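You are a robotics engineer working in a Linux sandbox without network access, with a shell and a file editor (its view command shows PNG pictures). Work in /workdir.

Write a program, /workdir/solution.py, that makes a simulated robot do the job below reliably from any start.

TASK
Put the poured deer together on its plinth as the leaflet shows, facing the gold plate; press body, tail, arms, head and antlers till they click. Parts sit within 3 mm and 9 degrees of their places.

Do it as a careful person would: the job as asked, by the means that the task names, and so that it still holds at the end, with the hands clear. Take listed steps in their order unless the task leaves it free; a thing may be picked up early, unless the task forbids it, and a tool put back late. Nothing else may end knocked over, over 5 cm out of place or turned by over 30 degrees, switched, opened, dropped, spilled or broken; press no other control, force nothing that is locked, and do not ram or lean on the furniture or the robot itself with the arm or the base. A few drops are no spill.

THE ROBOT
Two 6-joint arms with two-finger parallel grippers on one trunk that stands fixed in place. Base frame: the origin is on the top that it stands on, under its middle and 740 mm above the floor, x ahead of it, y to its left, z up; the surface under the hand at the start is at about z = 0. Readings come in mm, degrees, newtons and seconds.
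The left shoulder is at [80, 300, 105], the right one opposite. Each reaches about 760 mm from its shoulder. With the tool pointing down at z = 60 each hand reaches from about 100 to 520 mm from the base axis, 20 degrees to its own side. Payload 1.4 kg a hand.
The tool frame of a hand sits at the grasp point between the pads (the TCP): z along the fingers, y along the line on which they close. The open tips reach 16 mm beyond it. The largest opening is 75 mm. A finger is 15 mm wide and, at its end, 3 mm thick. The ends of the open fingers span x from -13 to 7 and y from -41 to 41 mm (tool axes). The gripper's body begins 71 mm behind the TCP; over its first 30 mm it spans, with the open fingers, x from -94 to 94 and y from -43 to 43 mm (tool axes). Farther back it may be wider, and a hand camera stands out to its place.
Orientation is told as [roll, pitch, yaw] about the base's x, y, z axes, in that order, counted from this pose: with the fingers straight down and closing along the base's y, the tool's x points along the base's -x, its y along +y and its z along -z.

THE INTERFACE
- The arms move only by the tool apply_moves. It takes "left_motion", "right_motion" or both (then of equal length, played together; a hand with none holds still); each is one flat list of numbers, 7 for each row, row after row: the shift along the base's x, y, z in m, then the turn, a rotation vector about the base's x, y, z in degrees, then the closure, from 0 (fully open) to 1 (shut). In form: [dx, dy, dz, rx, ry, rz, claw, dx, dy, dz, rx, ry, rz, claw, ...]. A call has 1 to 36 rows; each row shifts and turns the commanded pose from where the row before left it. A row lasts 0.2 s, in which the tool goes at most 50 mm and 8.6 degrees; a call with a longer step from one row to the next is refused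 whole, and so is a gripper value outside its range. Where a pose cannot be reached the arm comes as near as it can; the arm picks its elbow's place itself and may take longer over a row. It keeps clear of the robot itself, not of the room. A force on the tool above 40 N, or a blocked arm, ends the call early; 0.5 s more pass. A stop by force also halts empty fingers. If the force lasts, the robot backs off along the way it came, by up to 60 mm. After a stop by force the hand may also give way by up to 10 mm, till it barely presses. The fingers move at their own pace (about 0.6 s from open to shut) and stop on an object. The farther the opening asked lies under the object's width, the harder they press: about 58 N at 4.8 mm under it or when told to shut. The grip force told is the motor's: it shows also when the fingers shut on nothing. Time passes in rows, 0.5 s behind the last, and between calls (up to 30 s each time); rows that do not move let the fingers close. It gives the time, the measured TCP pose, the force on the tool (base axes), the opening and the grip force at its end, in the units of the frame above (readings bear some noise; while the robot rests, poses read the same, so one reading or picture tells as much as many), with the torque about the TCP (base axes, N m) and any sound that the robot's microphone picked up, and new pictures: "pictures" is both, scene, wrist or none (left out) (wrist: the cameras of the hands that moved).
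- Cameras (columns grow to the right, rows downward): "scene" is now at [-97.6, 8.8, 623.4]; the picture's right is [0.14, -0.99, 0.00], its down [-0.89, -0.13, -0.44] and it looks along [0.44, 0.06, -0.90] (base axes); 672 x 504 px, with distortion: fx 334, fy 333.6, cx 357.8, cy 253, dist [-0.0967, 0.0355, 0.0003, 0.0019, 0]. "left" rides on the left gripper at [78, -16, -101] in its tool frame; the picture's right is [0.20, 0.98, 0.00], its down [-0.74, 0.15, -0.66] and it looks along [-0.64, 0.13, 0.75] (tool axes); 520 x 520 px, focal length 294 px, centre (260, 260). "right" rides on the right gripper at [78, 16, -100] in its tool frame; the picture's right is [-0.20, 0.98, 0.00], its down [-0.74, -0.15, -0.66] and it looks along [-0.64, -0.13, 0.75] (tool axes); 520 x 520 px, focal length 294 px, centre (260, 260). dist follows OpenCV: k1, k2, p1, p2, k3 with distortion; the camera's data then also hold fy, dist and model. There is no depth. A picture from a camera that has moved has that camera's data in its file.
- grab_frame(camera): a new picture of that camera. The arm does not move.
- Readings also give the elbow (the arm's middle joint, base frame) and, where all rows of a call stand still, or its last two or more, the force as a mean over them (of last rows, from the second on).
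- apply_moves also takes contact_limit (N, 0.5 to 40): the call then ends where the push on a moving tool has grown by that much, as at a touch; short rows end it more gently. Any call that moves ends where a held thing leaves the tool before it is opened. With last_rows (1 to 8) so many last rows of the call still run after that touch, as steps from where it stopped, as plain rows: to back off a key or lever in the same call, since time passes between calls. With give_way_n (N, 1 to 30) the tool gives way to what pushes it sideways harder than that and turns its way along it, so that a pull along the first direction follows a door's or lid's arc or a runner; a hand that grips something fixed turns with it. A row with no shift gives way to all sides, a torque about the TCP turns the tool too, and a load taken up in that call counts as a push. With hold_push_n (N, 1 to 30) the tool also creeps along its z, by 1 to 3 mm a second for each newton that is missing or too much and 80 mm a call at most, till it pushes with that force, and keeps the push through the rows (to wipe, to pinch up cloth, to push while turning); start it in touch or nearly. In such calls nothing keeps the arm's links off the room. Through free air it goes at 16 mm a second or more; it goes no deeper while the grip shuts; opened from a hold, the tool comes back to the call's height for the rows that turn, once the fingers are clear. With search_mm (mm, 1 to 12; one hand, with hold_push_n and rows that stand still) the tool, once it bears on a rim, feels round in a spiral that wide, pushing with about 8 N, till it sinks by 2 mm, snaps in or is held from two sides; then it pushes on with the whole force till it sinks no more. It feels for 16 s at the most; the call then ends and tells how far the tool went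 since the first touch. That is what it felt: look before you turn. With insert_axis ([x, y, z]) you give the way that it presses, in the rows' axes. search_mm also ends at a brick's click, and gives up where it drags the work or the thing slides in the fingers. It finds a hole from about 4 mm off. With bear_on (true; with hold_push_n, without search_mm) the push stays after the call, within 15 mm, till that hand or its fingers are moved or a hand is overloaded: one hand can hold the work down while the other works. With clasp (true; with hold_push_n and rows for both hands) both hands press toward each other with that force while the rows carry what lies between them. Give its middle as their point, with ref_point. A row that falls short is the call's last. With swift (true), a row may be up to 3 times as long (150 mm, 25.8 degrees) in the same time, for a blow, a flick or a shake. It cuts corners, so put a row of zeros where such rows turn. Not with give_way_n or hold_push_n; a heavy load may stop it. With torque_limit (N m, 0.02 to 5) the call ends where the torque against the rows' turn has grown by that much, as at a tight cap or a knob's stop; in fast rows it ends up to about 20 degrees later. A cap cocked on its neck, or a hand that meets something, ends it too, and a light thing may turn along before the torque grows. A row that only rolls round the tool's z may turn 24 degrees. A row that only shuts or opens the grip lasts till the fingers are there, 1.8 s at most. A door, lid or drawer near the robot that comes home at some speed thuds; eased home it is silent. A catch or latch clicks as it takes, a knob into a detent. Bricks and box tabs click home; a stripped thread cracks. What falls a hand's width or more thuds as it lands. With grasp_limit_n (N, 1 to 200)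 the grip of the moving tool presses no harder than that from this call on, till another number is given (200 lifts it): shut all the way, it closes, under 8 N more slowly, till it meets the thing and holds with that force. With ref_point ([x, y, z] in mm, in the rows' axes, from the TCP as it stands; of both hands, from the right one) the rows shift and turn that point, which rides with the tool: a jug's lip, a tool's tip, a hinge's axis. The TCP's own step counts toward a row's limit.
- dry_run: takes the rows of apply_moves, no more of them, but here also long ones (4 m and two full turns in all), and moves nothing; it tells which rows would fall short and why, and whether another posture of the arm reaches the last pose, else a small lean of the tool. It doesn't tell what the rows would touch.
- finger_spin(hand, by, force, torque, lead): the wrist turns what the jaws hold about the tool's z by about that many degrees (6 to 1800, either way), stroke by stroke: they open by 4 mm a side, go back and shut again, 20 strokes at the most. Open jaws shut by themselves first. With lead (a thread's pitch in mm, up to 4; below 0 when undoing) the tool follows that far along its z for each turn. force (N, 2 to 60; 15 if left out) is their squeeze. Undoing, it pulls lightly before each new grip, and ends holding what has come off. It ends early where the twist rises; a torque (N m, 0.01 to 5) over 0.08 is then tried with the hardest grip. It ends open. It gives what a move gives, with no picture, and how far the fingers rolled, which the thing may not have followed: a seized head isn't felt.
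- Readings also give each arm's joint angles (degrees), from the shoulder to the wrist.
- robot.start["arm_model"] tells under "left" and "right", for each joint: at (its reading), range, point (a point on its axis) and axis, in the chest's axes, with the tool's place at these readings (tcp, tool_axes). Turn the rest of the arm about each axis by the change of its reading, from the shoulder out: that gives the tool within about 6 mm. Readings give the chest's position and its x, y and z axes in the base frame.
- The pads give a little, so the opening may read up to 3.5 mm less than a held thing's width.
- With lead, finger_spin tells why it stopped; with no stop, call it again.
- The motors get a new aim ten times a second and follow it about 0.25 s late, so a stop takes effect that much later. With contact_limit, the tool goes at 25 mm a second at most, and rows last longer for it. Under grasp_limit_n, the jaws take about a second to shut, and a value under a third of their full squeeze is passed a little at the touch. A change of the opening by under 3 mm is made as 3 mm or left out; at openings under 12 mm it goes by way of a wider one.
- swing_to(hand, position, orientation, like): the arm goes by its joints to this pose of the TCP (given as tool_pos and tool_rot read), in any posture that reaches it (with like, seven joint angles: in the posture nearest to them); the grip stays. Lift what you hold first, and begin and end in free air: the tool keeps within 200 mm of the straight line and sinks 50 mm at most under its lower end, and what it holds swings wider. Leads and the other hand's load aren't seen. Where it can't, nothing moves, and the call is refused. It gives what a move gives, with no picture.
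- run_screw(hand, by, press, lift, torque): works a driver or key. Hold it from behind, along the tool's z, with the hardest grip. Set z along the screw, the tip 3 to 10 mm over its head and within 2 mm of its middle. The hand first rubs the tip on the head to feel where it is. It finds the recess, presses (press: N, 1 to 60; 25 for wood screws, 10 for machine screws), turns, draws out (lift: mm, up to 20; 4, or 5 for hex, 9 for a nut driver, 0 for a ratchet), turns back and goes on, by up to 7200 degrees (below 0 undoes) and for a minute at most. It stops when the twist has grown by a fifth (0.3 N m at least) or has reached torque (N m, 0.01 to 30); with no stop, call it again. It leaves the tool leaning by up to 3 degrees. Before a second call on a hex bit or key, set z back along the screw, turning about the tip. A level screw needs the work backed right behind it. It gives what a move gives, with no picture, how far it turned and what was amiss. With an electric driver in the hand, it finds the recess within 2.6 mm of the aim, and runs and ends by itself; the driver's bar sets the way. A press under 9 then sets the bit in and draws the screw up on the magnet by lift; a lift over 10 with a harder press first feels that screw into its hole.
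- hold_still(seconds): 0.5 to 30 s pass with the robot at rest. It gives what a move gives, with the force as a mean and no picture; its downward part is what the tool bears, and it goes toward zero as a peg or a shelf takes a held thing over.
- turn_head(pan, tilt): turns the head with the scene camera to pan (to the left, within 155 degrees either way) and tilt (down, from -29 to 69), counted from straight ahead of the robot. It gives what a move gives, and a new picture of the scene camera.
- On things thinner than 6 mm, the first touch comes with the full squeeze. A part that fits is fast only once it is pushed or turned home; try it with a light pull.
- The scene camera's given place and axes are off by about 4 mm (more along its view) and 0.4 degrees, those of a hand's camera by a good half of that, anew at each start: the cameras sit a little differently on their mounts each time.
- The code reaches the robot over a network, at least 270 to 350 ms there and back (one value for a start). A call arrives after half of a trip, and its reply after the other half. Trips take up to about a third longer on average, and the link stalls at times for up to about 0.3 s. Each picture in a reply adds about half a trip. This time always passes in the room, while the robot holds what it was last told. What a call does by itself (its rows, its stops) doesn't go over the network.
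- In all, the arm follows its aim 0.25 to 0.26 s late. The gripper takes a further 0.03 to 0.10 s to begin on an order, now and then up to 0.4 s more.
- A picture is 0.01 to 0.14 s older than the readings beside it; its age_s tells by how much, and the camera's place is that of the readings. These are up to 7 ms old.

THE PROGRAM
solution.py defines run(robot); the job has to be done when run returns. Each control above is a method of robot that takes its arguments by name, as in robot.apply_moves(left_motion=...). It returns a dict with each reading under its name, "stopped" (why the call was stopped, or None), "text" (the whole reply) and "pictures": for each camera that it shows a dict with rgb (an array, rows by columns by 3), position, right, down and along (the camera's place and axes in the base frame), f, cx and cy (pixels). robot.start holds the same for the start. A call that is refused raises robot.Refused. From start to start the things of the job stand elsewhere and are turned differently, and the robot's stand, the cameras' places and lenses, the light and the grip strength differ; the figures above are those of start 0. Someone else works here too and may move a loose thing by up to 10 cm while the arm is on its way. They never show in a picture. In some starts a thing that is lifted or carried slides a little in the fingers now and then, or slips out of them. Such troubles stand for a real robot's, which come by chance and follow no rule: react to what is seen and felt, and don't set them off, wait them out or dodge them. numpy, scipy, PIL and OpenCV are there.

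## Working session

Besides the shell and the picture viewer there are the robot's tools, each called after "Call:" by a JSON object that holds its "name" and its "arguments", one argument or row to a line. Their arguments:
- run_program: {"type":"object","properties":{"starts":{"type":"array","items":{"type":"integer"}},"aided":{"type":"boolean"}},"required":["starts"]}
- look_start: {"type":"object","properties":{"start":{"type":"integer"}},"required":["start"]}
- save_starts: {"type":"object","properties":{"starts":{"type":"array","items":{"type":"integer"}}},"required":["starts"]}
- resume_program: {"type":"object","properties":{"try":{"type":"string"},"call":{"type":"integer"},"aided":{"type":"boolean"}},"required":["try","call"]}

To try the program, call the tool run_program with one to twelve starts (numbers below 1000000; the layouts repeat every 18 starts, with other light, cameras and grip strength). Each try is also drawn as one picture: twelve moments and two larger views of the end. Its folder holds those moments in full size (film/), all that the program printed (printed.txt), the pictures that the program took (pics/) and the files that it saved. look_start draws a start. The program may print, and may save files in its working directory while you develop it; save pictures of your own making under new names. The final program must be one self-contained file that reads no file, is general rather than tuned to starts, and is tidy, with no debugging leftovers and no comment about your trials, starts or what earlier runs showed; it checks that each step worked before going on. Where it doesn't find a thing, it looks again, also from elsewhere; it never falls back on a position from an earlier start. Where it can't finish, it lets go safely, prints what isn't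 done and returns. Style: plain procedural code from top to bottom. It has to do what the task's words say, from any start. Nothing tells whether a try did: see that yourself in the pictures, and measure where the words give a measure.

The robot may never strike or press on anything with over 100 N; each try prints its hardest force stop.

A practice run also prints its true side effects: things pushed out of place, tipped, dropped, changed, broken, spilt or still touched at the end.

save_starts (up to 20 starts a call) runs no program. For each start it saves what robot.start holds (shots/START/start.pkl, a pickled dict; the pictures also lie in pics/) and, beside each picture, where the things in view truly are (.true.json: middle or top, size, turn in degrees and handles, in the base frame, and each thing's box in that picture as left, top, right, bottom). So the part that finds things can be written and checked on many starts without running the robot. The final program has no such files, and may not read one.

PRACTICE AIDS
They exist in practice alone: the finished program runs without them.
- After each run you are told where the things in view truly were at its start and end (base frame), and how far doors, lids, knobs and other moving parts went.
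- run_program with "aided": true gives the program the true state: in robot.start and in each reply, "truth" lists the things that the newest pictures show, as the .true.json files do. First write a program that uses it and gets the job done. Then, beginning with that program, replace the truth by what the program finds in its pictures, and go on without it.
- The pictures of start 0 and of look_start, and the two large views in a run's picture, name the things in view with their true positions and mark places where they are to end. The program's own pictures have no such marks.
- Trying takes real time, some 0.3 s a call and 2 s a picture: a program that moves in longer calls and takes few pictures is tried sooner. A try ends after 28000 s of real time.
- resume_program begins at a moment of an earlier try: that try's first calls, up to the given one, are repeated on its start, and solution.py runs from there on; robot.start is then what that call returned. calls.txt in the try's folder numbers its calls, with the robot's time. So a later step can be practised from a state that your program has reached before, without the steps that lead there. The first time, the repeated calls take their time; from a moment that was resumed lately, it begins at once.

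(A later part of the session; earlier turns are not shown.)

View /workdir/runs/015_start0/film.png

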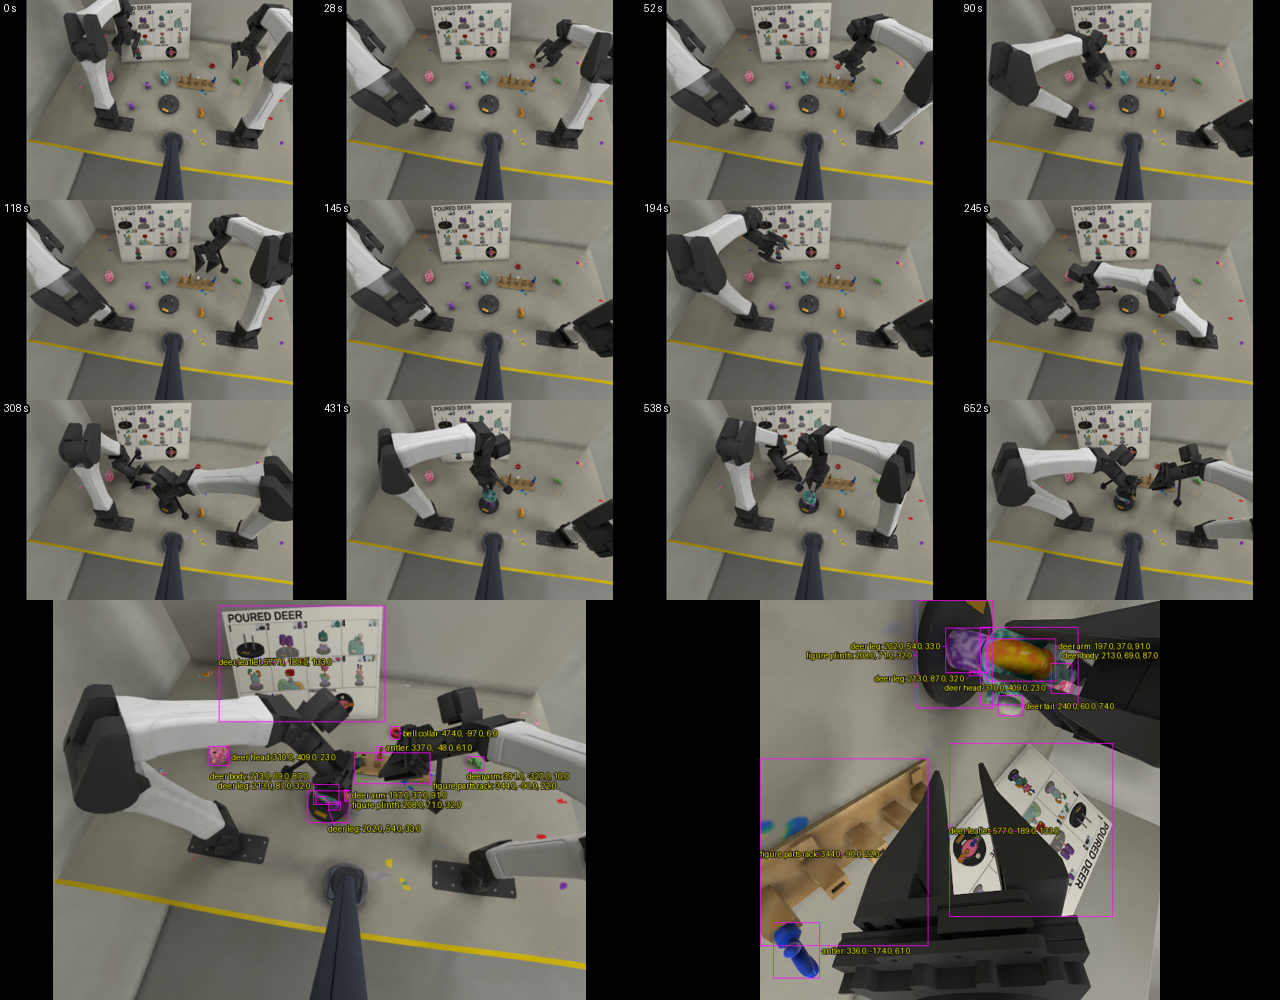

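```bash
cd /workdir; wc -l src/*.py dev/*.py; cat src/10_geometry.py src/15_kinematics.py src/20_shapes.py
```

```text
   117 src/10_geometry.py
    88 src/15_kinematics.py
   163 src/20_shapes.py
   195 src/30_vision.py
   229 src/40_belief.py
   120 src/50_room.py
   147 src/52_finding.py
    63 src/55_grasps.py
   173 src/60_plans.py
   146 src/70_moves.py
   174 src/75_looking.py
   159 src/80_handling.py
    56 dev/ba.py
     4 dev/base.py
    25 dev/carve.py
    24 dev/carve2.py
    24 dev/col.py
    13 dev/crop.py
    39 dev/debug.py
    25 dev/e1.py
    24 dev/e2.py
    23 dev/e3.py
    21 dev/e4.py
    25 dev/e5.py
    25 dev/e5b.py
    18 dev/e6.py
     7 dev/e7.py
    18 dev/e8.py
     4 dev/ed.py
    14 dev/err1.py
    33 dev/err2.py
    60 dev/fing.py
    17 dev/fit1.py
    29 dev/fit2.py
    19 dev/k1.py
    37 dev/lib0.py
    23 dev/logs.py
    18 dev/mont.py
    29 dev/mv0.py
    40 dev/shapes.py
     9 dev/show.py
    22 dev/stats.py
    19 dev/t1.py
    19 dev/t2.py
    13 dev/t3.py
     5 dev/t4.py
    44 dev/t5.py
    13 dev/t6.py
     8 dev/t7.py
     9 dev/t8.py
     9 dev/t9.py
    14 dev/tfind.py
    13 dev/tile.py
    50 dev/util.py
  2715 total
from functools import cache
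from itertools import product

import cv2
import numpy as np
from scipy.ndimage import map_coordinates
from scipy.sparse.csgraph import dijkstra
from scipy.spatial import ConvexHull
from scipy.spatial.transform import Rotation

# ---------------------------------------------------------------- geometry
# Lengths are in mm and angles in degrees. A pose is a 4 x 4 matrix.

UP = np.array([0.0, 0.0, 1.0])


def unit(v):
    return np.asarray(v, float) / np.linalg.norm(v)


def turn(vector):
    """The rotation matrix of a rotation vector."""
    return cv2.Rodrigues(np.radians(np.asarray(vector, float)))[0]


def turn_vector(R):
    return Rotation.from_matrix(R[:3, :3]).as_rotvec(degrees=True)


def frame(at=(0, 0, 0), R=np.eye(3)):
    T = np.eye(4)
    T[:3, :3], T[:3, 3] = R, at
    return T


def standing(x, y, z=0.0, yaw=0.0):
    return frame((x, y, z), turn((0, 0, yaw)))


def inverse(T):
    return frame(-T[:3, :3].T @ T[:3, 3], T[:3, :3].T)


def apply(T, points):
    return np.asarray(points, float) @ T[:3, :3].T + T[:3, 3]


def nudged(T, step):
    """T shifted by step[:3] and turned about its own origin by step[3:], in the outer axes."""
    T = T.copy()
    T[..., :3, 3] += step[:3]
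    T[..., :3, :3] = turn(step[3:6]) @ T[..., :3, :3]
    return T


def raised(T, height):
    return frame((0, 0, height)) @ T


def backed(T, length):
    return T @ frame((0, 0, -length))


def difference(A, B):
    """The step that nudges B onto A."""
    return np.r_[A[:3, 3] - B[:3, 3], turn_vector(A[:3, :3] @ B[:3, :3].T)]


def heading(v):
    return np.degrees(np.arctan2(v[1], v[0]))


def wrapped(angle):
    return (angle + 180) % 360 - 180


def angle_between(a, b):
    return np.degrees(np.arccos(np.clip(unit(a) @ unit(b), -1, 1)))


# ---------------------------------------------------------------- convex solids


def ring(z, a, b=None, at=(0, 0), n=48):
    t = np.arange(n) * 2 * np.pi / n
    return np.c_[at[0] + a * np.cos(t), at[1] + (b or a) * np.sin(t), np.full(n, z)]


def loft(*rings, at=(0, 0), n=48):
    """A solid through level ellipses, each given as (z, half width[, half depth])."""
    return np.vstack([ring(*r, at=at, n=n) for r in rings])


def egg(centre, radii, lean=(0, 0, 0), lowest=-88):
    t = np.radians(np.linspace(lowest, 88, 17))
    ball = loft(*zip(np.sin(t), np.cos(t)), n=24)
    return (ball * radii) @ turn(lean).T + centre


def oblong(z, a, b, at=(0, 0)):
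    return np.array([(at[0] + i * a, at[1] + j * b, z) for i, j in ((1, 1), (-1, 1), (-1, -1), (1, -1))])


def block(*levels, at=(0, 0)):
    """A solid through level rectangles, each given as (z, half width, half depth)."""
    return np.vstack([oblong(*level, at=at) for level in levels])


def make_shape(solids, marks=()):
    """solids: (colour, corners) of convex pieces; marks: (colour, outline) of spots that face upward."""
    pieces, first = [], 0
    for is_solid, group in ((True, solids), (False, marks)):
        for colour, corners in group:
            planes = np.unique(ConvexHull(corners).equations.round(4), axis=0) if is_solid else None
            pieces.append({"colour": colour, "index": np.arange(first, first + len(corners)), "planes": planes})
            first += len(corners)
    return {"pieces": pieces, "corners": np.vstack([c for _, c in (*solids, *marks)])}
# ---------------------------------------------------------------- the robot's arms

HANDS = ("left", "right")
SIDE = {"left": 1, "right": -1}
FINGERS_DOWN = np.diag([-1.0, 1.0, -1.0])
SHOULDER_OUT, UPPER_ARM, FOREARM, FOREARM_BEND, WRIST_LINK = 20.1, 264.0, 252.0, 13.73, 73.6
WRIST_IN_TOOL = np.array([-44.0, 0.0, -166.5])
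JOINT_LOW = np.array([-100.0, -70, 26, -88, 22, -118])
JOINT_HIGH = np.array([125.0, 100, 150, 88, 158, 118])


def other(hand):
    return "right" if hand == "left" else "left"


def arm_base(hand):
    return np.array([60.0, 300.0 * SIDE[hand], 105.0])


def about(axis, degrees):
    """Rotation matrices about x, y or z (0, 1, 2), for one angle or an array of them."""
    c, s = np.cos(np.radians(degrees)), np.sin(np.radians(degrees))
    R = np.zeros(np.shape(degrees) + (3, 3))
    i, j = (axis + 1) % 3, (axis + 2) % 3
    R[..., axis, axis], R[..., i, i], R[..., j, j], R[..., j, i], R[..., i, j] = 1, c, c, s, -s
    return R


def tool_axes(azimuth, tilt):
    """Fingers tilted from straight down toward the azimuth, with the camera on the side away from it."""
    return about(2, azimuth) @ about(1, -tilt) @ FINGERS_DOWN


def arm_points(hand, q):
    """Shoulder, elbow, end of the forearm and wrist, and the tool's pose, at the joint angles q[..., 6]."""
    q1, q2, q3, q4, q5, q6 = np.moveaxis(q, -1, 0)
    plane = about(2, -SIDE[hand] * q1)
    link = plane @ about(1, q2 + q3 + q4 - 180)
    shoulder = arm_base(hand) + SHOULDER_OUT * plane[..., 0]
    elbow = shoulder + UPPER_ARM * (plane @ about(1, q2))[..., 2]
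    forearm_end = elbow + FOREARM * (plane @ about(1, q2 + q3 - FOREARM_BEND))[..., 2]
    wrist = forearm_end - WRIST_LINK * link[..., 2]
    T = np.zeros(np.shape(q1) + (4, 4))
    T[..., :3, :3] = link @ about(0, SIDE[hand] * (q5 - 90)) @ about(2, SIDE[hand] * q6) @ FINGERS_DOWN
    T[..., :3, 3] = wrist - T[..., :3, :3] @ WRIST_IN_TOOL
    T[..., 3, 3] = 1
    return np.stack([shoulder, elbow, forearm_end, wrist], -2), T


def tool_at(hand, q):
    return arm_points(hand, q)[1]


def joints_for(hand, T):
    """The joint angles for the tool poses T[..., 4, 4]; poses out of reach get an elbow angle out of range."""
    wrist = T[..., :3, 3] + T[..., :3, :3] @ WRIST_IN_TOOL - arm_base(hand)
    swing = np.degrees(np.arctan2(wrist[..., 1], wrist[..., 0]))
    M = about(2, -swing) @ T[..., :3, :3] @ FINGERS_DOWN
    pitch = np.arctan2(M[..., 0, 2], M[..., 2, 2])
    sideways = -np.degrees(np.arcsin(np.clip(M[..., 1, 2], -1, 1)))
    roll = np.degrees(np.arctan2(M[..., 1, 0], M[..., 1, 1]))
    out = np.hypot(wrist[..., 0], wrist[..., 1]) - SHOULDER_OUT + WRIST_LINK * np.sin(pitch)
    high = wrist[..., 2] + WRIST_LINK * np.cos(pitch)
    cosine = (out ** 2 + high ** 2 - UPPER_ARM ** 2 - FOREARM ** 2) / (2 * UPPER_ARM * FOREARM)
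    bend = np.arccos(np.clip(cosine, -1, 1))
    q2 = np.degrees(np.arctan2(out, high) - np.arctan2(FOREARM * np.sin(bend), UPPER_ARM + FOREARM * np.cos(bend)))
    q3 = np.degrees(bend) + FOREARM_BEND - 100 * np.maximum(cosine - 1, 0)
    side = SIDE[hand]
    return np.stack([-side * swing, q2, q3, np.degrees(pitch) + 180 - q2 - q3, 90 + side * sideways, side * roll], -1)


def joint_room(q):
    """How far the joints are from their stops, from a straight elbow, and from folding the hand onto the upper arm."""
    points, T = arm_points("left", q)
    upper, camera = points[..., 1, :] - points[..., 0, :], T[..., :3, :] @ (83, -17, -109, 1) - points[..., 0, :]
    along = np.clip((camera * upper).sum(-1, keepdims=True) / UPPER_ARM ** 2, 0, 1)
    folded = np.minimum(203 - q[..., 2] - q[..., 3], (np.linalg.norm(camera - along * upper, axis=-1) - 64) / 2)
    return np.minimum(np.minimum(q - JOINT_LOW, JOINT_HIGH - q).min(-1), folded)


def gravity_load(hand, q):
    """Roughly the torques (N m) that the arm's own weight puts on joints 2 to 5."""
    (shoulder, elbow, forearm_end, wrist), T = arm_points(hand, q)
    masses = ((1.4, (shoulder + elbow) / 2), (1.0, (elbow + forearm_end) / 2), (0.8, wrist), (0.7, wrist + 90 * T[:3, 2]))
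    across = about(2, -SIDE[hand] * q[0])[:, 1]
    axes = (across, across, across, SIDE[hand] * np.cross(across, unit(forearm_end - wrist)))
    return np.array([sum(0.0098 * m * np.cross(UP, at - joint) @ axes[i] for m, at in masses[i:])
                     for i, joint in enumerate((shoulder, elbow, forearm_end, wrist))])
# ---------------------------------------------------------------- the deer kit
# In each part's frame z is up, the deer's front is toward -y, and the face it sits on is at z = 0.

PEG = block((0, 2.5, 5), (-7, 2.5, 5), (-9, 1.5, 4))
BOTH = (-1, 1)
POSTS, POST_HEIGHT = (-84, -42, 0, 42, 84), 44


def plinth_shape():
    pins = [("steel", loft((13.6, 3), (62.2, 3), (64, 1.4), at=(17 * s, 0), n=16)) for s in BOTH]
    return make_shape([("black", loft((0, 53), (11.5, 53), (13.6, 50.9), n=96)), *pins],
                      [("brass", oblong(14.1, 16, 5.4, (0, -40.6)))])


def leg_shape():
    return make_shape([("purple", loft((0, 13.9), (2.1, 15.5), (21.2, 14.8), (36, 13.05)))], [("hole", ring(36, 3.3, n=16))])


def body_shape():
    trunk = loft((0, 30.8, 21.6), (7.1, 35.25, 24.7), (16.2, 36, 25.3), (33.4, 34.7, 24.3), (49, 32, 22.3))
    key = block((60.5, 6.1, 3.85), (71, 6.1, 3.85), (73, 4.4, 2.15))
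    return make_shape(
        [("teal", trunk), ("teal", loft((49, 9.1), (60.5, 9.1), n=24)), ("teal", key),
         ("teal", block((4.7, 8.9, 6), (15.85, 8.9, 6), at=(0, 30))), (None, egg((0, -24.6, 22), (10.5, 1.4, 8)))],
        [("hole", oblong(49, 2.65, 5.2, (24 * s, 0))) for s in BOTH] + [("hole", oblong(15.85, 5.1, 2.7, (0, 30)))])


def head_shape():
    skull = loft((0, 18.2, 11.2), (4.8, 26.2, 18.4), (13.1, 31.3, 21.9), (27.35, 31.95, 22.3), (40.6, 28.2, 19.7), (46, 23.1, 16))
    ears = [("pink", egg((36.8 * s, 2, 34.5), (10.9, 4.5, 5.5), (0, -27 * s, 0))) for s in BOTH]
    eyes = [("hole", egg((13.2 * s, -20, 29.7), (2.3, 1.3, 3.1))) for s in BOTH]
    face = [("white", egg((0, -20.75, 15.7), (12, 9.3, 8.7))), ("hole", egg((0, -29.5, 18.9), (3.8, 1.7, 2.9)))]
    return make_shape([("pink", skull), *ears, *eyes, *face], [("hole", oblong(46, 2.65, 5.15, (13 * s, 0))) for s in BOTH])


def collar_shape():
    return make_shape([("red", loft((0, 15.8), (12, 15.8))), ("brass", egg((0, -19.6, 6.2), (5.2,) * 3))])


def tail_shape():
    return make_shape([("white", egg((0, 3.8, 10.5), (9.1, 8.1, 11.5))), ("white", PEG @ turn((0, 0, 90)).T)])


def arm_shape(colour):
    shoulder = egg((6.3, 0, 0), (13.1, 9.85, 11), lowest=0)
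    limb = egg((20.6, 0, -12.5), (8.8, 9.4, 22.3), (0, -14.8, 0))
    return make_shape([(colour, solid) for solid in (shoulder, limb, PEG)])


def antler_shape(colour):
    tines = [egg((x, 0, z), (4.1, 4.1, length), (0, lean, 0))
             for x, z, length, lean in ((5.2, 25.3, 19.4, 14.1), (12.7, 23.3, 10.7, 61.4), (1.1, 33.9, 8.3, -34.5))]
    return make_shape([(colour, solid) for solid in (loft((0, 7), (8, 7), (11, 4.35), n=24), *tines, PEG)])


def rack_shape():
    posts = [("wood", block((6, 9, 9), (POST_HEIGHT, 9, 9), at=(x, 0))) for x in POSTS]
    return make_shape([("wood", block((0, 105, 35), (6, 105, 35))), *posts],
                      [("hole", oblong(POST_HEIGHT, 5.2, 2.7, (x, 0))) for x in POSTS])


def leaflet_shape():
    board = np.array([(210 * s, y, z) for s in BOTH for y, z in ((-96, 0), (55, 265), (62, 260), (-86, 0))], float)
    return make_shape([(None, board)])


SHAPES = {
    "plinth": plinth_shape(), "rack": rack_shape(), "leaflet": leaflet_shape(),
    "first leg": leg_shape(), "second leg": leg_shape(), "body": body_shape(), "tail": tail_shape(),
    "orange arm": arm_shape("orange"), "green arm": arm_shape("green"), "collar": collar_shape(), "head": head_shape(),
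    "gold antler": antler_shape("gold"), "blue antler": antler_shape("blue"),
}

# The leaflet's steps in their order: each part, what takes it, and its place on that.
PLACES = {
    "first leg": ("plinth", standing(-17, 0, 13.6)),
    "second leg": ("plinth", standing(17, 0, 13.6)),
    "body": ("plinth", standing(0, 0, 49.6)),
    "tail": ("body", standing(0, 30, 15.85)),
    "orange arm": ("body", standing(24, 0, 49)),
    "green arm": ("body", standing(-24, 0, 49, 180)),
    "collar": ("body", standing(0, 0, 49)),
    "head": ("body", standing(0, 0, 61)),
    "gold antler": ("head", standing(13, 0, 46)),
    "blue antler": ("head", standing(-13, 0, 46, 180)),
}

# How far above its place each kind of part first meets what takes it.
MOUTH = {"leg": 50.4, "body": 14.4, "tail": 9, "arm": 9, "collar": 24, "head": 12, "antler": 9}
PEGGED = ("tail", "arm", "antler")

# The ways in which each kind of thing can rest on the table, told by its direction that then points up.
RESTS = {
    "leg": [UP, (1, 0, 0.05), -UP],
    "body": [UP, (0, 1, 0), (0, -1, 0.35), (1, 0, 0), (-1, 0, 0)],
    "tail": [(0, 1, 0.1), (0, -1, 0.4), (1, 0, 0.3), (-1, 0, 0.3)],
    "arm": [(-0.13, 1, -0.08), (-0.13, -1, -0.08)],
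    "collar": [UP],
    "head": [UP, (0, -1, 0), -UP, (0, 1, -0.5), (0, 1, 0.7)],
    "antler": [(0, 1, 0.1), (0, -1, 0.1)],
}


def kind_of(name):
    return name.split()[-1]


def colour_of(name):
    return SHAPES[name]["pieces"][0]["colour"]


def middle_of(name, pose):
    corners = apply(pose, SHAPES[name]["corners"])
    return (corners.min(0) + corners.max(0)) / 2


def rest_pose(name, up):
    """A thing resting on the table over the origin, with its direction up pointing upward."""
    T = frame(R=Rotation.align_vectors([UP], [unit(up)])[0].as_matrix())
    return frame((*-middle_of(name, T)[:2], -apply(T, SHAPES[name]["corners"])[:, 2].min())) @ T


def post_poses(name):
    """The poses in which a part with a peg can stand in the rack."""
    return [standing(x, 0, POST_HEIGHT, yaw) for x in POSTS for yaw in ((0, 180) if name == "tail" else (90, -90))]


# ---------------------------------------------------------------- the gripper

# Cuts across a finger, in the tool's frame: z, front x, back x, and inner and outer y counted from the pad.
FINGER_CUTS = np.array([
    (16.2, 2.0, -2.0, 0, 1.7), (15.2, 4.65, -4.4, 0, 2.75), (6.7, 5.2, -12.65, 0, 4.3), (-9.3, 4.95, -26.9, 0.55, 7.05),
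    (-24.3, 5.8, -40.6, 1.65, 12.2), (-37.3, 5.45, -53.1, 2.45, 18.1), (-49.3, 7.4, -82.6, 3.15, 22), (-64, 8, -94, 3.15, 25)])


def finger_shape(side):
    cuts = [[(x, side * y, z) for x in (front, back) for y in (inner, outer)] for z, front, back, inner, outer in FINGER_CUTS]
    return make_shape([("black", np.array(a + b)) for a, b in zip(cuts, cuts[1:])])


def finger_balls():
    balls = []
    for z in (14.8, 11, 6.5, 1.5, -4, -10, -17, -25, -34, -45, -56):
        front, back, inner, outer = (np.interp(-z, -FINGER_CUTS[:, 0], column) for column in FINGER_CUTS.T[1:])
        radius = (outer - inner) / 2
        for x in np.linspace(front - radius, back + radius, min(6, int((front - back) / 4.5) + 1)):
            balls.append((x, inner + radius, z, radius))
    return np.array(balls)


FINGERS = {side: finger_shape(side) for side in BOTH}
PALM = make_shape([(None, block((-54, 52, 46), (-100, 52, 46), at=(-44, 0)))])
FINGER_BALLS = finger_balls()
WRIST = make_shape([(None, block((-58, 54, 48), (-86, 54, 48), at=(-44, 0))), (None, loft((-86, 48), (-215, 48), at=(-44, 0), n=12)),
                    (None, block((-88, 55, 36), (-135, 55, 36), at=(50, 0)))])


def hand_balls(hand, width):
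    """Balls (x, y, z, radius) that fill the gripper and its camera, in the tool's frame."""
    fingers = [(FINGER_BALLS + (0, width / 2, 0, 0)) * (1, side, 1, 1) for side in BOTH]
    palm = [(x, y, -70, 16) for x in (-82, -56, -30, -5) for y in (-33, -11, 11, 33)]
    camera = [(x, -SIDE[hand] * (x + 44) / 7.6, x / 5 - 126, radius) for x, radius in ((12, 9), (32, 9), (52, 9), (83, 18))]
    return np.vstack([*fingers, palm, camera, [(-44, 0, z, 42) for z in (-105, -135, -166)]])
```

```bash
cd /workdir; cat src/30_vision.py src/40_belief.py
```

```text
# ---------------------------------------------------------------- pictures

# Hue, its tolerance, and the saturations at which a pixel begins to count and counts fully.
TINTS = {
    "red": (-2, 14, 0.30, 0.55),
    "orange": (35, 17, 0.30, 0.60),
    "gold": (41, 14, 0.42, 0.65),
    "brass": (44, 20, 0.16, 0.34),
    "wood": (34, 11, 0.14, 0.28),
    "green": (118, 36, 0.07, 0.20),
    "teal": (184, 26, 0.06, 0.17),
    "blue": (230, 16, 0.25, 0.50),
    "purple": (269, 24, 0.08, 0.22),
    "pink": (-28, 24, 0.05, 0.15),
}


def make_view(picture):
    """A camera's picture, balanced so that the table comes out neutral and about 1 bright."""
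    rgb = picture["rgb"].astype(np.float32) + 4
    some = rgb[::4, ::4].reshape(-1, 3)
    plain = some[(some.max(1) < 1.45 * some.min(1)) & (some.mean(1) > 90) & (some.max(1) < 250)]
    if len(plain) < 50:
        plain = some
    level = plain.mean(1, keepdims=True)
    rgb /= (np.median(plain / level, axis=0) * np.median(level)).astype(np.float32)
    broad = cv2.medianBlur(np.clip(rgb[::8, ::8].mean(2) * 128, 0, 255).astype(np.uint8), 15)
    broad = cv2.GaussianBlur(np.maximum(broad / np.float32(128), 1), (0, 0), 3)
    rgb /= cv2.resize(broad, rgb.shape[1::-1])[..., None]
    axes = np.array([picture["right"], picture["down"], picture["along"]], float).T
    return {
        "rgb": rgb,
        "pose": frame(picture["position"], Rotation.from_matrix(axes).as_matrix()),
        "focal": np.array([picture["f"], picture.get("fy", picture["f"])]),
        "centre": np.array([picture["cx"], picture["cy"]]) - 0.5,
        "dist": picture.get("dist"),
    }


def project(view, points):
    """Pixels of points that are given in the camera's frame."""
    p = points[..., :2] / np.maximum(points[..., 2:], 1.0)
    if view["dist"] is not None:
        k1, k2, p1, p2, k3 = view["dist"]
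        x, y = np.moveaxis(np.clip(p, -1.6, 1.6), -1, 0)
        r2 = x * x + y * y
        k = 1 + r2 * (k1 + r2 * (k2 + r2 * k3))
        p = np.stack([x * k + 2 * p1 * x * y + p2 * (r2 + 2 * x * x), y * k + p1 * (r2 + 2 * y * y) + 2 * p2 * x * y], -1)
    return p * view["focal"] + view["centre"]


def pixel_ray(view, pixel):
    (fx, fy), (cx, cy) = view["focal"], view["centre"]
    K = np.array([[fx, 0, cx], [0, fy, cy], [0, 0, 1]])
    x, y = cv2.undistortPoints(np.array([[pixel]], float), K, view["dist"])[0, 0]
    return view["pose"][:3, :3] @ unit((x, y, 1))


def pixel_at_height(view, pixel, z):
    eye, ray = view["pose"][:3, 3], pixel_ray(view, pixel)
    return eye + ray * (z - eye[2]) / min(ray[2], -1e-3)


def likeness(rgb, colour):
    """How much each pixel has the colour, from 0 to 1."""
    r, g, b = np.moveaxis(rgb, -1, 0)
    top = np.maximum(np.maximum(r, g), b)
    x, y = r - (g + b) / 2, (g - b) * 0.866
    saturation = np.hypot(x, y) / (top + 0.05)
    if colour in ("black", "hole"):
        return np.clip((0.85 - top) / 0.3, 0, 1) * (1 if colour == "hole" else np.clip(4 - 10 * saturation, 0, 1))
    if colour == "white":
        return np.clip((top - 0.6) / 0.8, 0, 1) * np.clip(2.2 - 10 * saturation, 0, 1)
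    hue, tolerance, faint, full = TINTS[colour]
    off = np.abs(wrapped(np.degrees(np.arctan2(y, x)) - hue))
    return np.clip((saturation - faint) / (full - faint), 0, 1) * np.clip(3 - 2 * off / tolerance, 0, 1)


def sample(image, pixels):
    pixels = pixels.astype(np.float32)
    return cv2.remap(image, pixels[..., 0], pixels[..., 1], cv2.INTER_CUBIC, borderMode=cv2.BORDER_REPLICATE)


# ---------------------------------------------------------------- outlines of known shapes


def ray_span(planes, eye, points):
    """Where the rays from eye (0) through points (1) enter and leave a convex solid."""
    height = planes[:, :3] @ eye + planes[:, 3]
    slope = (points - eye) @ planes[:, :3].T
    t = -height / np.where(np.abs(slope) < 1e-9, 1e-9, slope)
    return np.where(slope < 0, t, 0).max(1), np.where(slope >= 0, t, 1e9).min(1)


def outlines(view, things, spacing=2.5):
    """The visible outline points of things, each given as (shape, pose in the camera's frame)."""
    size = np.array(view["rgb"].shape[1::-1])
    rows, covers = [], []
    for number, (shape, T) in enumerate(things):
        in_camera = apply(T, shape["corners"])
        pixels = project(view, in_camera)
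        for piece in shape["pieces"]:
            index = piece["index"]
            low, high = pixels[index].min(0), pixels[index].max(0)
            if in_camera[index, 2].min() < 10 or (high < 0).any() or (low > size).any():
                continue
            if piece["planes"] is not None:
                covers.append((number, piece, inverse(T), low - 4, high + 4))
            elif T[:3, 2] @ unit(in_camera[index[0]]) > -0.2:
                continue
            if piece["colour"] is None:
                continue
            a = index[cv2.convexHull(pixels[index].astype(np.float32), returnPoints=False)[:, 0]]
            b = np.roll(a, -1)
            side = pixels[b] - pixels[a]
            length = np.linalg.norm(side, axis=1) + 1e-9
            end = np.cumsum(length)
            along = np.arange(spacing / 2, end[-1], max(spacing, end[-1] / 160))
            k = np.searchsorted(end, along)
            share = 1 - (end[k] - along) / length[k]
            point = in_camera[a[k]] + (in_camera[b[k]] - in_camera[a[k]]) * share[:, None]
            normal = side[k, ::-1] * (1, -1) / length[k, None]
            rows.append((np.full(len(k), number), np.full(len(k), id(piece)), np.full(len(k), piece["colour"], "U8"),
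                         a[k], b[k], share, point, normal))
    if not rows:
        return None
    names = ("thing", "piece", "colour", "a", "b", "share", "point", "normal")
    line = {name: np.concatenate(column) for name, column in zip(names, zip(*rows))}
    pixel = line["pixel"] = project(view, line["point"])
    keep = ((pixel > 3) & (pixel < size - 4)).all(1)
    outward = np.c_[line["normal"], np.zeros(len(pixel))] * line["point"][:, 2:] / view["focal"][0]
    for number, piece, back, low, high in covers:
        near = np.flatnonzero(keep & ((pixel > low) & (pixel < high)).all(1) & (line["piece"] != id(piece)))
        if not len(near):
            continue
        for offset in (-1.5, 2.0):
            enter, leave = ray_span(piece["planes"], back[:3, 3], apply(back, line["point"][near] + offset * outward[near]))
            in_front = enter < np.where(line["colour"][near] == "hole", 0.96, 0.99)
            keep[near[(enter < leave) & (in_front | (offset > 0) & (line["colour"][near] == piece["colour"]))]] = False
    return {name: column[keep] for name, column in line.items()} if keep.any() else None


def edge_scores(view, line, reach):
    """How well each spot along each outline point's normal does as that edge."""
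    steps = np.arange(-reach - 3, reach + 3.01, 0.5)
    rgb = sample(view["rgb"], line["pixel"][:, None] + line["normal"][:, None] * steps[None, :, None])
    change = rgb[:, 7:-5] - rgb[:, 5:-7]
    grey = change.mean(2)
    strength = np.sqrt(grey ** 2 + 1.5 * ((change - grey[..., None]) ** 2).sum(2))
    fitness = np.full(strength.shape, 0.6)
    for colour in set(line["colour"]) - {"steel"}:
        rows = line["colour"] == colour
        like = likeness(rgb[rows], colour)
        inside, outside = (like[:, 1:-11] + like[:, 3:-9]) / 2, (like[:, 9:-3] + like[:, 11:-1]) / 2
        fitness[rows] = np.clip(inside - outside, 0, 1)
        if colour == "white":
            grey_inside = likeness(rgb[rows] / (rgb[rows].max(2, keepdims=True) + 0.05) * 1.5, colour)
            fitness[rows] = np.maximum(fitness[rows], 0.6 * grey_inside[:, 2:-10])
        if colour == "hole":
            strength[rows] = np.maximum(grey[rows], 0)
            fitness[rows] = inside * (1 - outside / 2)
    return steps[6:-6], strength, fitness


def find_edges(view, line, reach):
    """For each outline point: how far along its normal the edge lies, and how sure that is."""
    steps, strength, fitness = edge_scores(view, line, reach)
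    peak = np.zeros(strength.shape, bool)
    peak[:, 1:-1] = (strength[:, 1:-1] >= strength[:, :-2]) & (strength[:, 1:-1] > strength[:, 2:])
    score = peak * np.sqrt(np.minimum(strength, 0.5)) * fitness * np.minimum(strength / 0.08, 1)
    best = np.clip((score * np.exp(-0.7 * (steps / reach) ** 2)).argmax(1), 1, len(steps) - 2)
    rows = np.arange(len(best))
    before, at, after = (strength[rows, best + i] for i in (-1, 0, 1))
    fine = np.clip((after - before) / (2 * np.maximum(2 * at - before - after, 1e-6)), -0.5, 0.5)
    return steps[best] + 0.5 * fine, np.clip(score[rows, best] / 0.25, 0, 1)


def best_shift(view, line, radius):
    """The shift in pixels that lays the outline best on its colours, and how well it fits there (0 to 1)."""
    margin = radius + 6
    low = np.floor(line["pixel"].min(0)).astype(int) - 4
    size = np.ceil(line["pixel"].max(0)).astype(int) + 5 - low
    padded = cv2.copyMakeBorder(view["rgb"], *[margin] * 4, cv2.BORDER_CONSTANT, value=(1, 1, 1))
    (x, y), (width, height) = low + margin - radius, size + 2 * radius
    window = padded[y:y + height, x:x + width]
    score = np.zeros((2 * radius + 1,) * 2, np.float32)
    for colour in set(line["colour"]) - {"steel"}:
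        rows = line["colour"] == colour
        stencil = np.zeros(size[::-1], np.float32)
        for offset in (-2.5, -1.2, 1.2, 2.5):
            x, y = np.round(line["pixel"][rows] + offset * line["normal"][rows] - low).astype(int).T
            np.add.at(stencil, (y, x), -0.5 * np.sign(offset))
        score += cv2.matchTemplate(likeness(window, colour).astype(np.float32), stencil, cv2.TM_CCORR)
    _, best, _, at = cv2.minMaxLoc(score)
    return np.array(at) - radius, best / max((line["colour"] != "steel").sum(), 1)
# ---------------------------------------------------------------- what the robot believes
# One Kalman filter holds the errors of both arms and the poses of all things. Each thing's
# pose is kept relative to what carries it: the table, the plinth, the rack or a hand.

BASE, ZEROS, SAG, MOUNT, WOBBLE = slice(0, 6), slice(6, 12), slice(12, 16), slice(16, 22), slice(22, 28)
ARM_DOUBT = np.r_[6, 6, 4, 0.8, 0.8, 0.8, 1, 1, 1, 2.5, 2.5, 2, 0.03, 0.06, 0.3, 0.5,
                  2.2, 2.2, 2.2, 0.3, 0.3, 0.3, 0.6, 0.6, 0.5, 0.12, 0.12, 0.12]
USUAL_SAG = (0.045, 0.05, 0.5, 0.9)

things = {}
hands = {}
belief = {}


def start_belief(reply):
    things.clear()
    slots = np.arange(2 * len(ARM_DOUBT) + 6 * len(SHAPES))
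    belief["mean"], belief["cov"] = np.zeros(len(slots)), np.eye(len(slots))
    for number, hand in enumerate(HANDS):
        slot = slots[number * len(ARM_DOUBT):][:len(ARM_DOUBT)]
        read = read_pose(reply, hand)
        mount = inverse(read) @ make_view(reply["pictures"][hand])["pose"]
        hands[hand] = {"slot": slot, "read": read, "looked": read, "mount": mount,
                       "width": reply[hand + "_grip_width"], "closure": 0.0}
        belief["mean"][slot[SAG]] = USUAL_SAG
        belief["cov"][slot, slot] = ARM_DOUBT ** 2
    belief["slots"] = dict(zip(SHAPES, slots[2 * len(ARM_DOUBT):].reshape(-1, 6)))


def read_pose(reply, hand):
    R = Rotation.from_euler("xyz", reply[hand + "_tool_rot"], degrees=True).as_matrix()
    return frame(reply[hand + "_tool_pos"], R @ FINGERS_DOWN)


def bent_joints(hand, q, error):
    return error[ZEROS] + np.r_[0, error[SAG] * gravity_load(hand, q), 0]


def base_error(hand, error):
    return nudged(frame(arm_base(hand)), error[BASE]) @ frame(-arm_base(hand))


def true_tool(hand, x):
    """Where the tool is, given where it is read and the arm's errors."""
    error = x[hands[hand]["slot"]]
    q = joints_for(hand, hands[hand]["read"])
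    return nudged(base_error(hand, error) @ tool_at(hand, q + bent_joints(hand, q, error)), error[WOBBLE])


def arm_error(hand):
    return belief["mean"][hands[hand]["slot"]]


def joints_at(hand, T):
    """The true joint angles at which the tool truly is at T[..., 4, 4]."""
    return joints_for(hand, inverse(base_error(hand, arm_error(hand))) @ nudged(T, -arm_error(hand)[WOBBLE]))


def reading_at(hand, q):
    """The pose that is read when the joints truly are at q."""
    return tool_at(hand, q - bent_joints(hand, q - bent_joints(hand, q, arm_error(hand)), arm_error(hand)))


def pose_of(name, x=None):
    """The pose of a thing, of a hand's tool, or of a hand's camera, which is named (hand, "camera")."""
    x = belief["mean"] if x is None else x
    if name is None:
        return np.eye(4)
    if name in HANDS:
        return true_tool(name, x)
    if isinstance(name, tuple):
        hand = hands[name[0]]
        return true_tool(name[0], x) @ nudged(hand["mount"], x[hand["slot"]][MOUNT])
    return pose_of(things[name]["on"], x) @ nudged(things[name]["pose"], x[belief["slots"][name]])


def poses_without(*names):
    return {name: pose_of(name) for name in things if name not in names}


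def slots_of(name):
    if name is None:
        return np.zeros(0, int)
    if name in HANDS or isinstance(name, tuple):
        return hands[name if name in HANDS else name[0]]["slot"]
    return np.r_[belief["slots"][name], slots_of(things[name]["on"])]


def pose_slopes(name):
    """How the pose changes with each entry of the belief: shift and turn about the base frame's origin."""
    if name in things:
        slopes = pose_slopes(things[name]["on"])
        varied = belief["slots"][name]
    else:
        slopes = np.zeros((6, len(belief["mean"])))
        varied = slots_of(name)
    back = inverse(pose_of(name))
    for i in varied:
        x = belief["mean"].copy()
        x[i] += 0.01
        D = pose_of(name, x) @ back
        slopes[:, i] = np.r_[D[:3, 3], D[2, 1], D[0, 2], D[1, 0]] / 0.01
    return slopes


def place_thing(name, on, pose, doubt):
    """Forget what was known of a thing and put it at pose on its carrier."""
    things[name] = {**things.get(name, {}), "on": on, "pose": pose}
    slot = belief["slots"][name]
    belief["mean"][slot] = belief["cov"][slot] = belief["cov"][:, slot] = 0
    belief["cov"][slot, slot] = np.square(doubt)


def add_doubt(name, doubt):
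    slot = belief["slots"][name]
    belief["cov"][slot, slot] += np.square(doubt)


def fade_wobble(hand):
    """What the model of the arm leaves unexplained changes as the arm moves on."""
    step = difference(hands[hand]["read"], hands[hand]["looked"])
    kept = 0.97 * np.exp(-np.linalg.norm(step * (1, 1, 1, 3, 3, 3)) / 150)
    slot = hands[hand]["slot"][WOBBLE]
    belief["mean"][slot] *= kept
    belief["cov"][slot] *= kept
    belief["cov"][:, slot] *= kept
    belief["cov"][slot, slot] += (1 - kept ** 2) * ARM_DOUBT[WOBBLE] ** 2
    hands[hand]["looked"] = hands[hand]["read"]


def fingers_of(hand):
    """Shape, carrier and pose on it of a hand's fingers."""
    return [(FINGERS[side], hand, frame((0, side * hands[hand]["width"] / 2, 0))) for side in BOTH] + [(PALM, hand, np.eye(4))]


def seen_outlines(hand, view, names):
    """The outlines, in a hand's picture, of the named things and of the fingers, with everything else hiding them."""
    back = inverse(pose_of((hand, "camera")))
    items = [(SHAPES[name], name, np.eye(4)) for name in things] + fingers_of(hand) + fingers_of(other(hand))
    poses = {name: back @ pose_of(name) for name in (*things, *HANDS)}
    line = outlines(view, [(shape, poses[name] @ T) for shape, name, T in items])
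    if line is None:
        return {}
    owner = np.array([name for _, name, _ in items])[line["thing"]]
    owner[(owner == hand) & (apply(inverse(poses[hand]), line["point"])[:, 2] < -40)] = ""
    return {name: {key: column[owner == name] for key, column in line.items()}
            for name in names if (owner == name).sum() >= 12}


def pixel_slopes(hand, view, points, directions, slopes):
    """How the pixels of points (camera frame) move along directions; slopes is the thing's less the camera's."""
    camera = pose_of((hand, "camera"))
    pull = np.c_[directions, -(directions * points[:, :2]).sum(1) / points[:, 2]] * view["focal"][0] / points[:, 2:]
    pull = pull @ camera[:3, :3].T
    return np.c_[pull, np.cross(apply(camera, points), pull)] @ slopes


def absorb(prior, rows, misses):
    """Set the belief to the prior, corrected by measurements that are scaled to unit noise."""
    mean, cov = prior
    A, b = np.vstack(rows), np.concatenate(misses)
    root = np.linalg.cholesky(cov + 1e-9 * np.eye(len(mean)))
    B = A @ root
    gain = root @ np.linalg.inv(np.eye(len(mean)) + B.T @ B)
    belief["mean"] = mean + gain @ (B.T @ (b + A @ (belief["mean"] - mean)))
    belief["cov"] = gain @ root.T


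def match_roughly(hand, view, name, slopes, widen):
    """Where a thing's place in the picture is in doubt, find it by its colours and pull the belief there."""
    line = seen_outlines(hand, view, [name]).get(name)
    if line is None:
        return None
    A = pixel_slopes(hand, view, np.tile(line["point"].mean(0), (2, 1)), np.eye(2), slopes)
    spread = np.sqrt(np.linalg.eigvalsh(A @ belief["cov"] @ A.T).max())
    if spread < 1.5 and not widen:
        return None
    shift, fit = best_shift(view, line, int(min(3 * spread + 4 + widen, 90)))
    if fit < 0.25:
        return None
    absorb((belief["mean"], belief["cov"]), [A / 2], [shift / 2])
    return fit


def match_edges(views, names, slopes, prior, reaches):
    """Fit the belief to the edges in the pictures; tells for each thing the share of its outline that was met."""
    for reach in reaches:
        rows, misses, met = [], [], {}
        for hand, view in views.items():
            for name, line in seen_outlines(hand, view, names).items():
                offset, sure = find_edges(view, line, reach)
                weight = np.sqrt(sure / (1 + (offset / max(0.6, reach / 3)) ** 2))
                A = pixel_slopes(hand, view, line["point"], line["normal"], slopes[name] - slopes[hand, "camera"])
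                A, b = A * weight[:, None], offset * weight
                # Blur makes a whole outline look a little fat or lean, which must not count as depth.
                damping = (1 - 1 / np.sqrt(1 + 0.3 ** 2 * weight @ weight)) / max(weight @ weight, 1e-9)
                rows.append(A - damping * np.outer(weight, weight @ A))
                misses.append(b - damping * weight * (weight @ b))
                met.setdefault(name, []).append((sure > 0.3) & (np.abs(offset) < 1.2))
        if not rows:
            return {}
        absorb(prior, rows, misses)
    return {name: (np.concatenate(hits).mean(), len(np.concatenate(hits))) for name, hits in met.items()}


def take_in(views, names, widen=0):
    """Update the belief from hand pictures. Gives the named things whose outlines were found."""
    for hand in views:
        fade_wobble(hand)
    prior = belief["mean"].copy(), belief["cov"].copy()
    names = list(names)
    slopes = {name: pose_slopes(name) for name in (*names, *[(hand, "camera") for hand in views])}
    while names:
        for hand, view in views.items():
            lines = seen_outlines(hand, view, names)
            for name in sorted(lines, key=lambda name: -len(lines[name]["pixel"])):
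                match_roughly(hand, view, name, slopes[name] - slopes[hand, "camera"], widen)
        met = match_edges(views, names, slopes, prior, (7, 5, 4, 3, 2, 2))
        missed = [name for name in met if met[name][0] < 0.45]
        if not missed:
            break
        names.remove(min(missed, key=lambda name: met[name][0]))
        belief["mean"], belief["cov"] = prior[0].copy(), prior[1].copy()
        met = {}
    for name in things:
        slot = belief["slots"][name]
        things[name]["pose"] = nudged(things[name]["pose"], belief["mean"][slot])
        belief["mean"][slot] = 0
    return met
```

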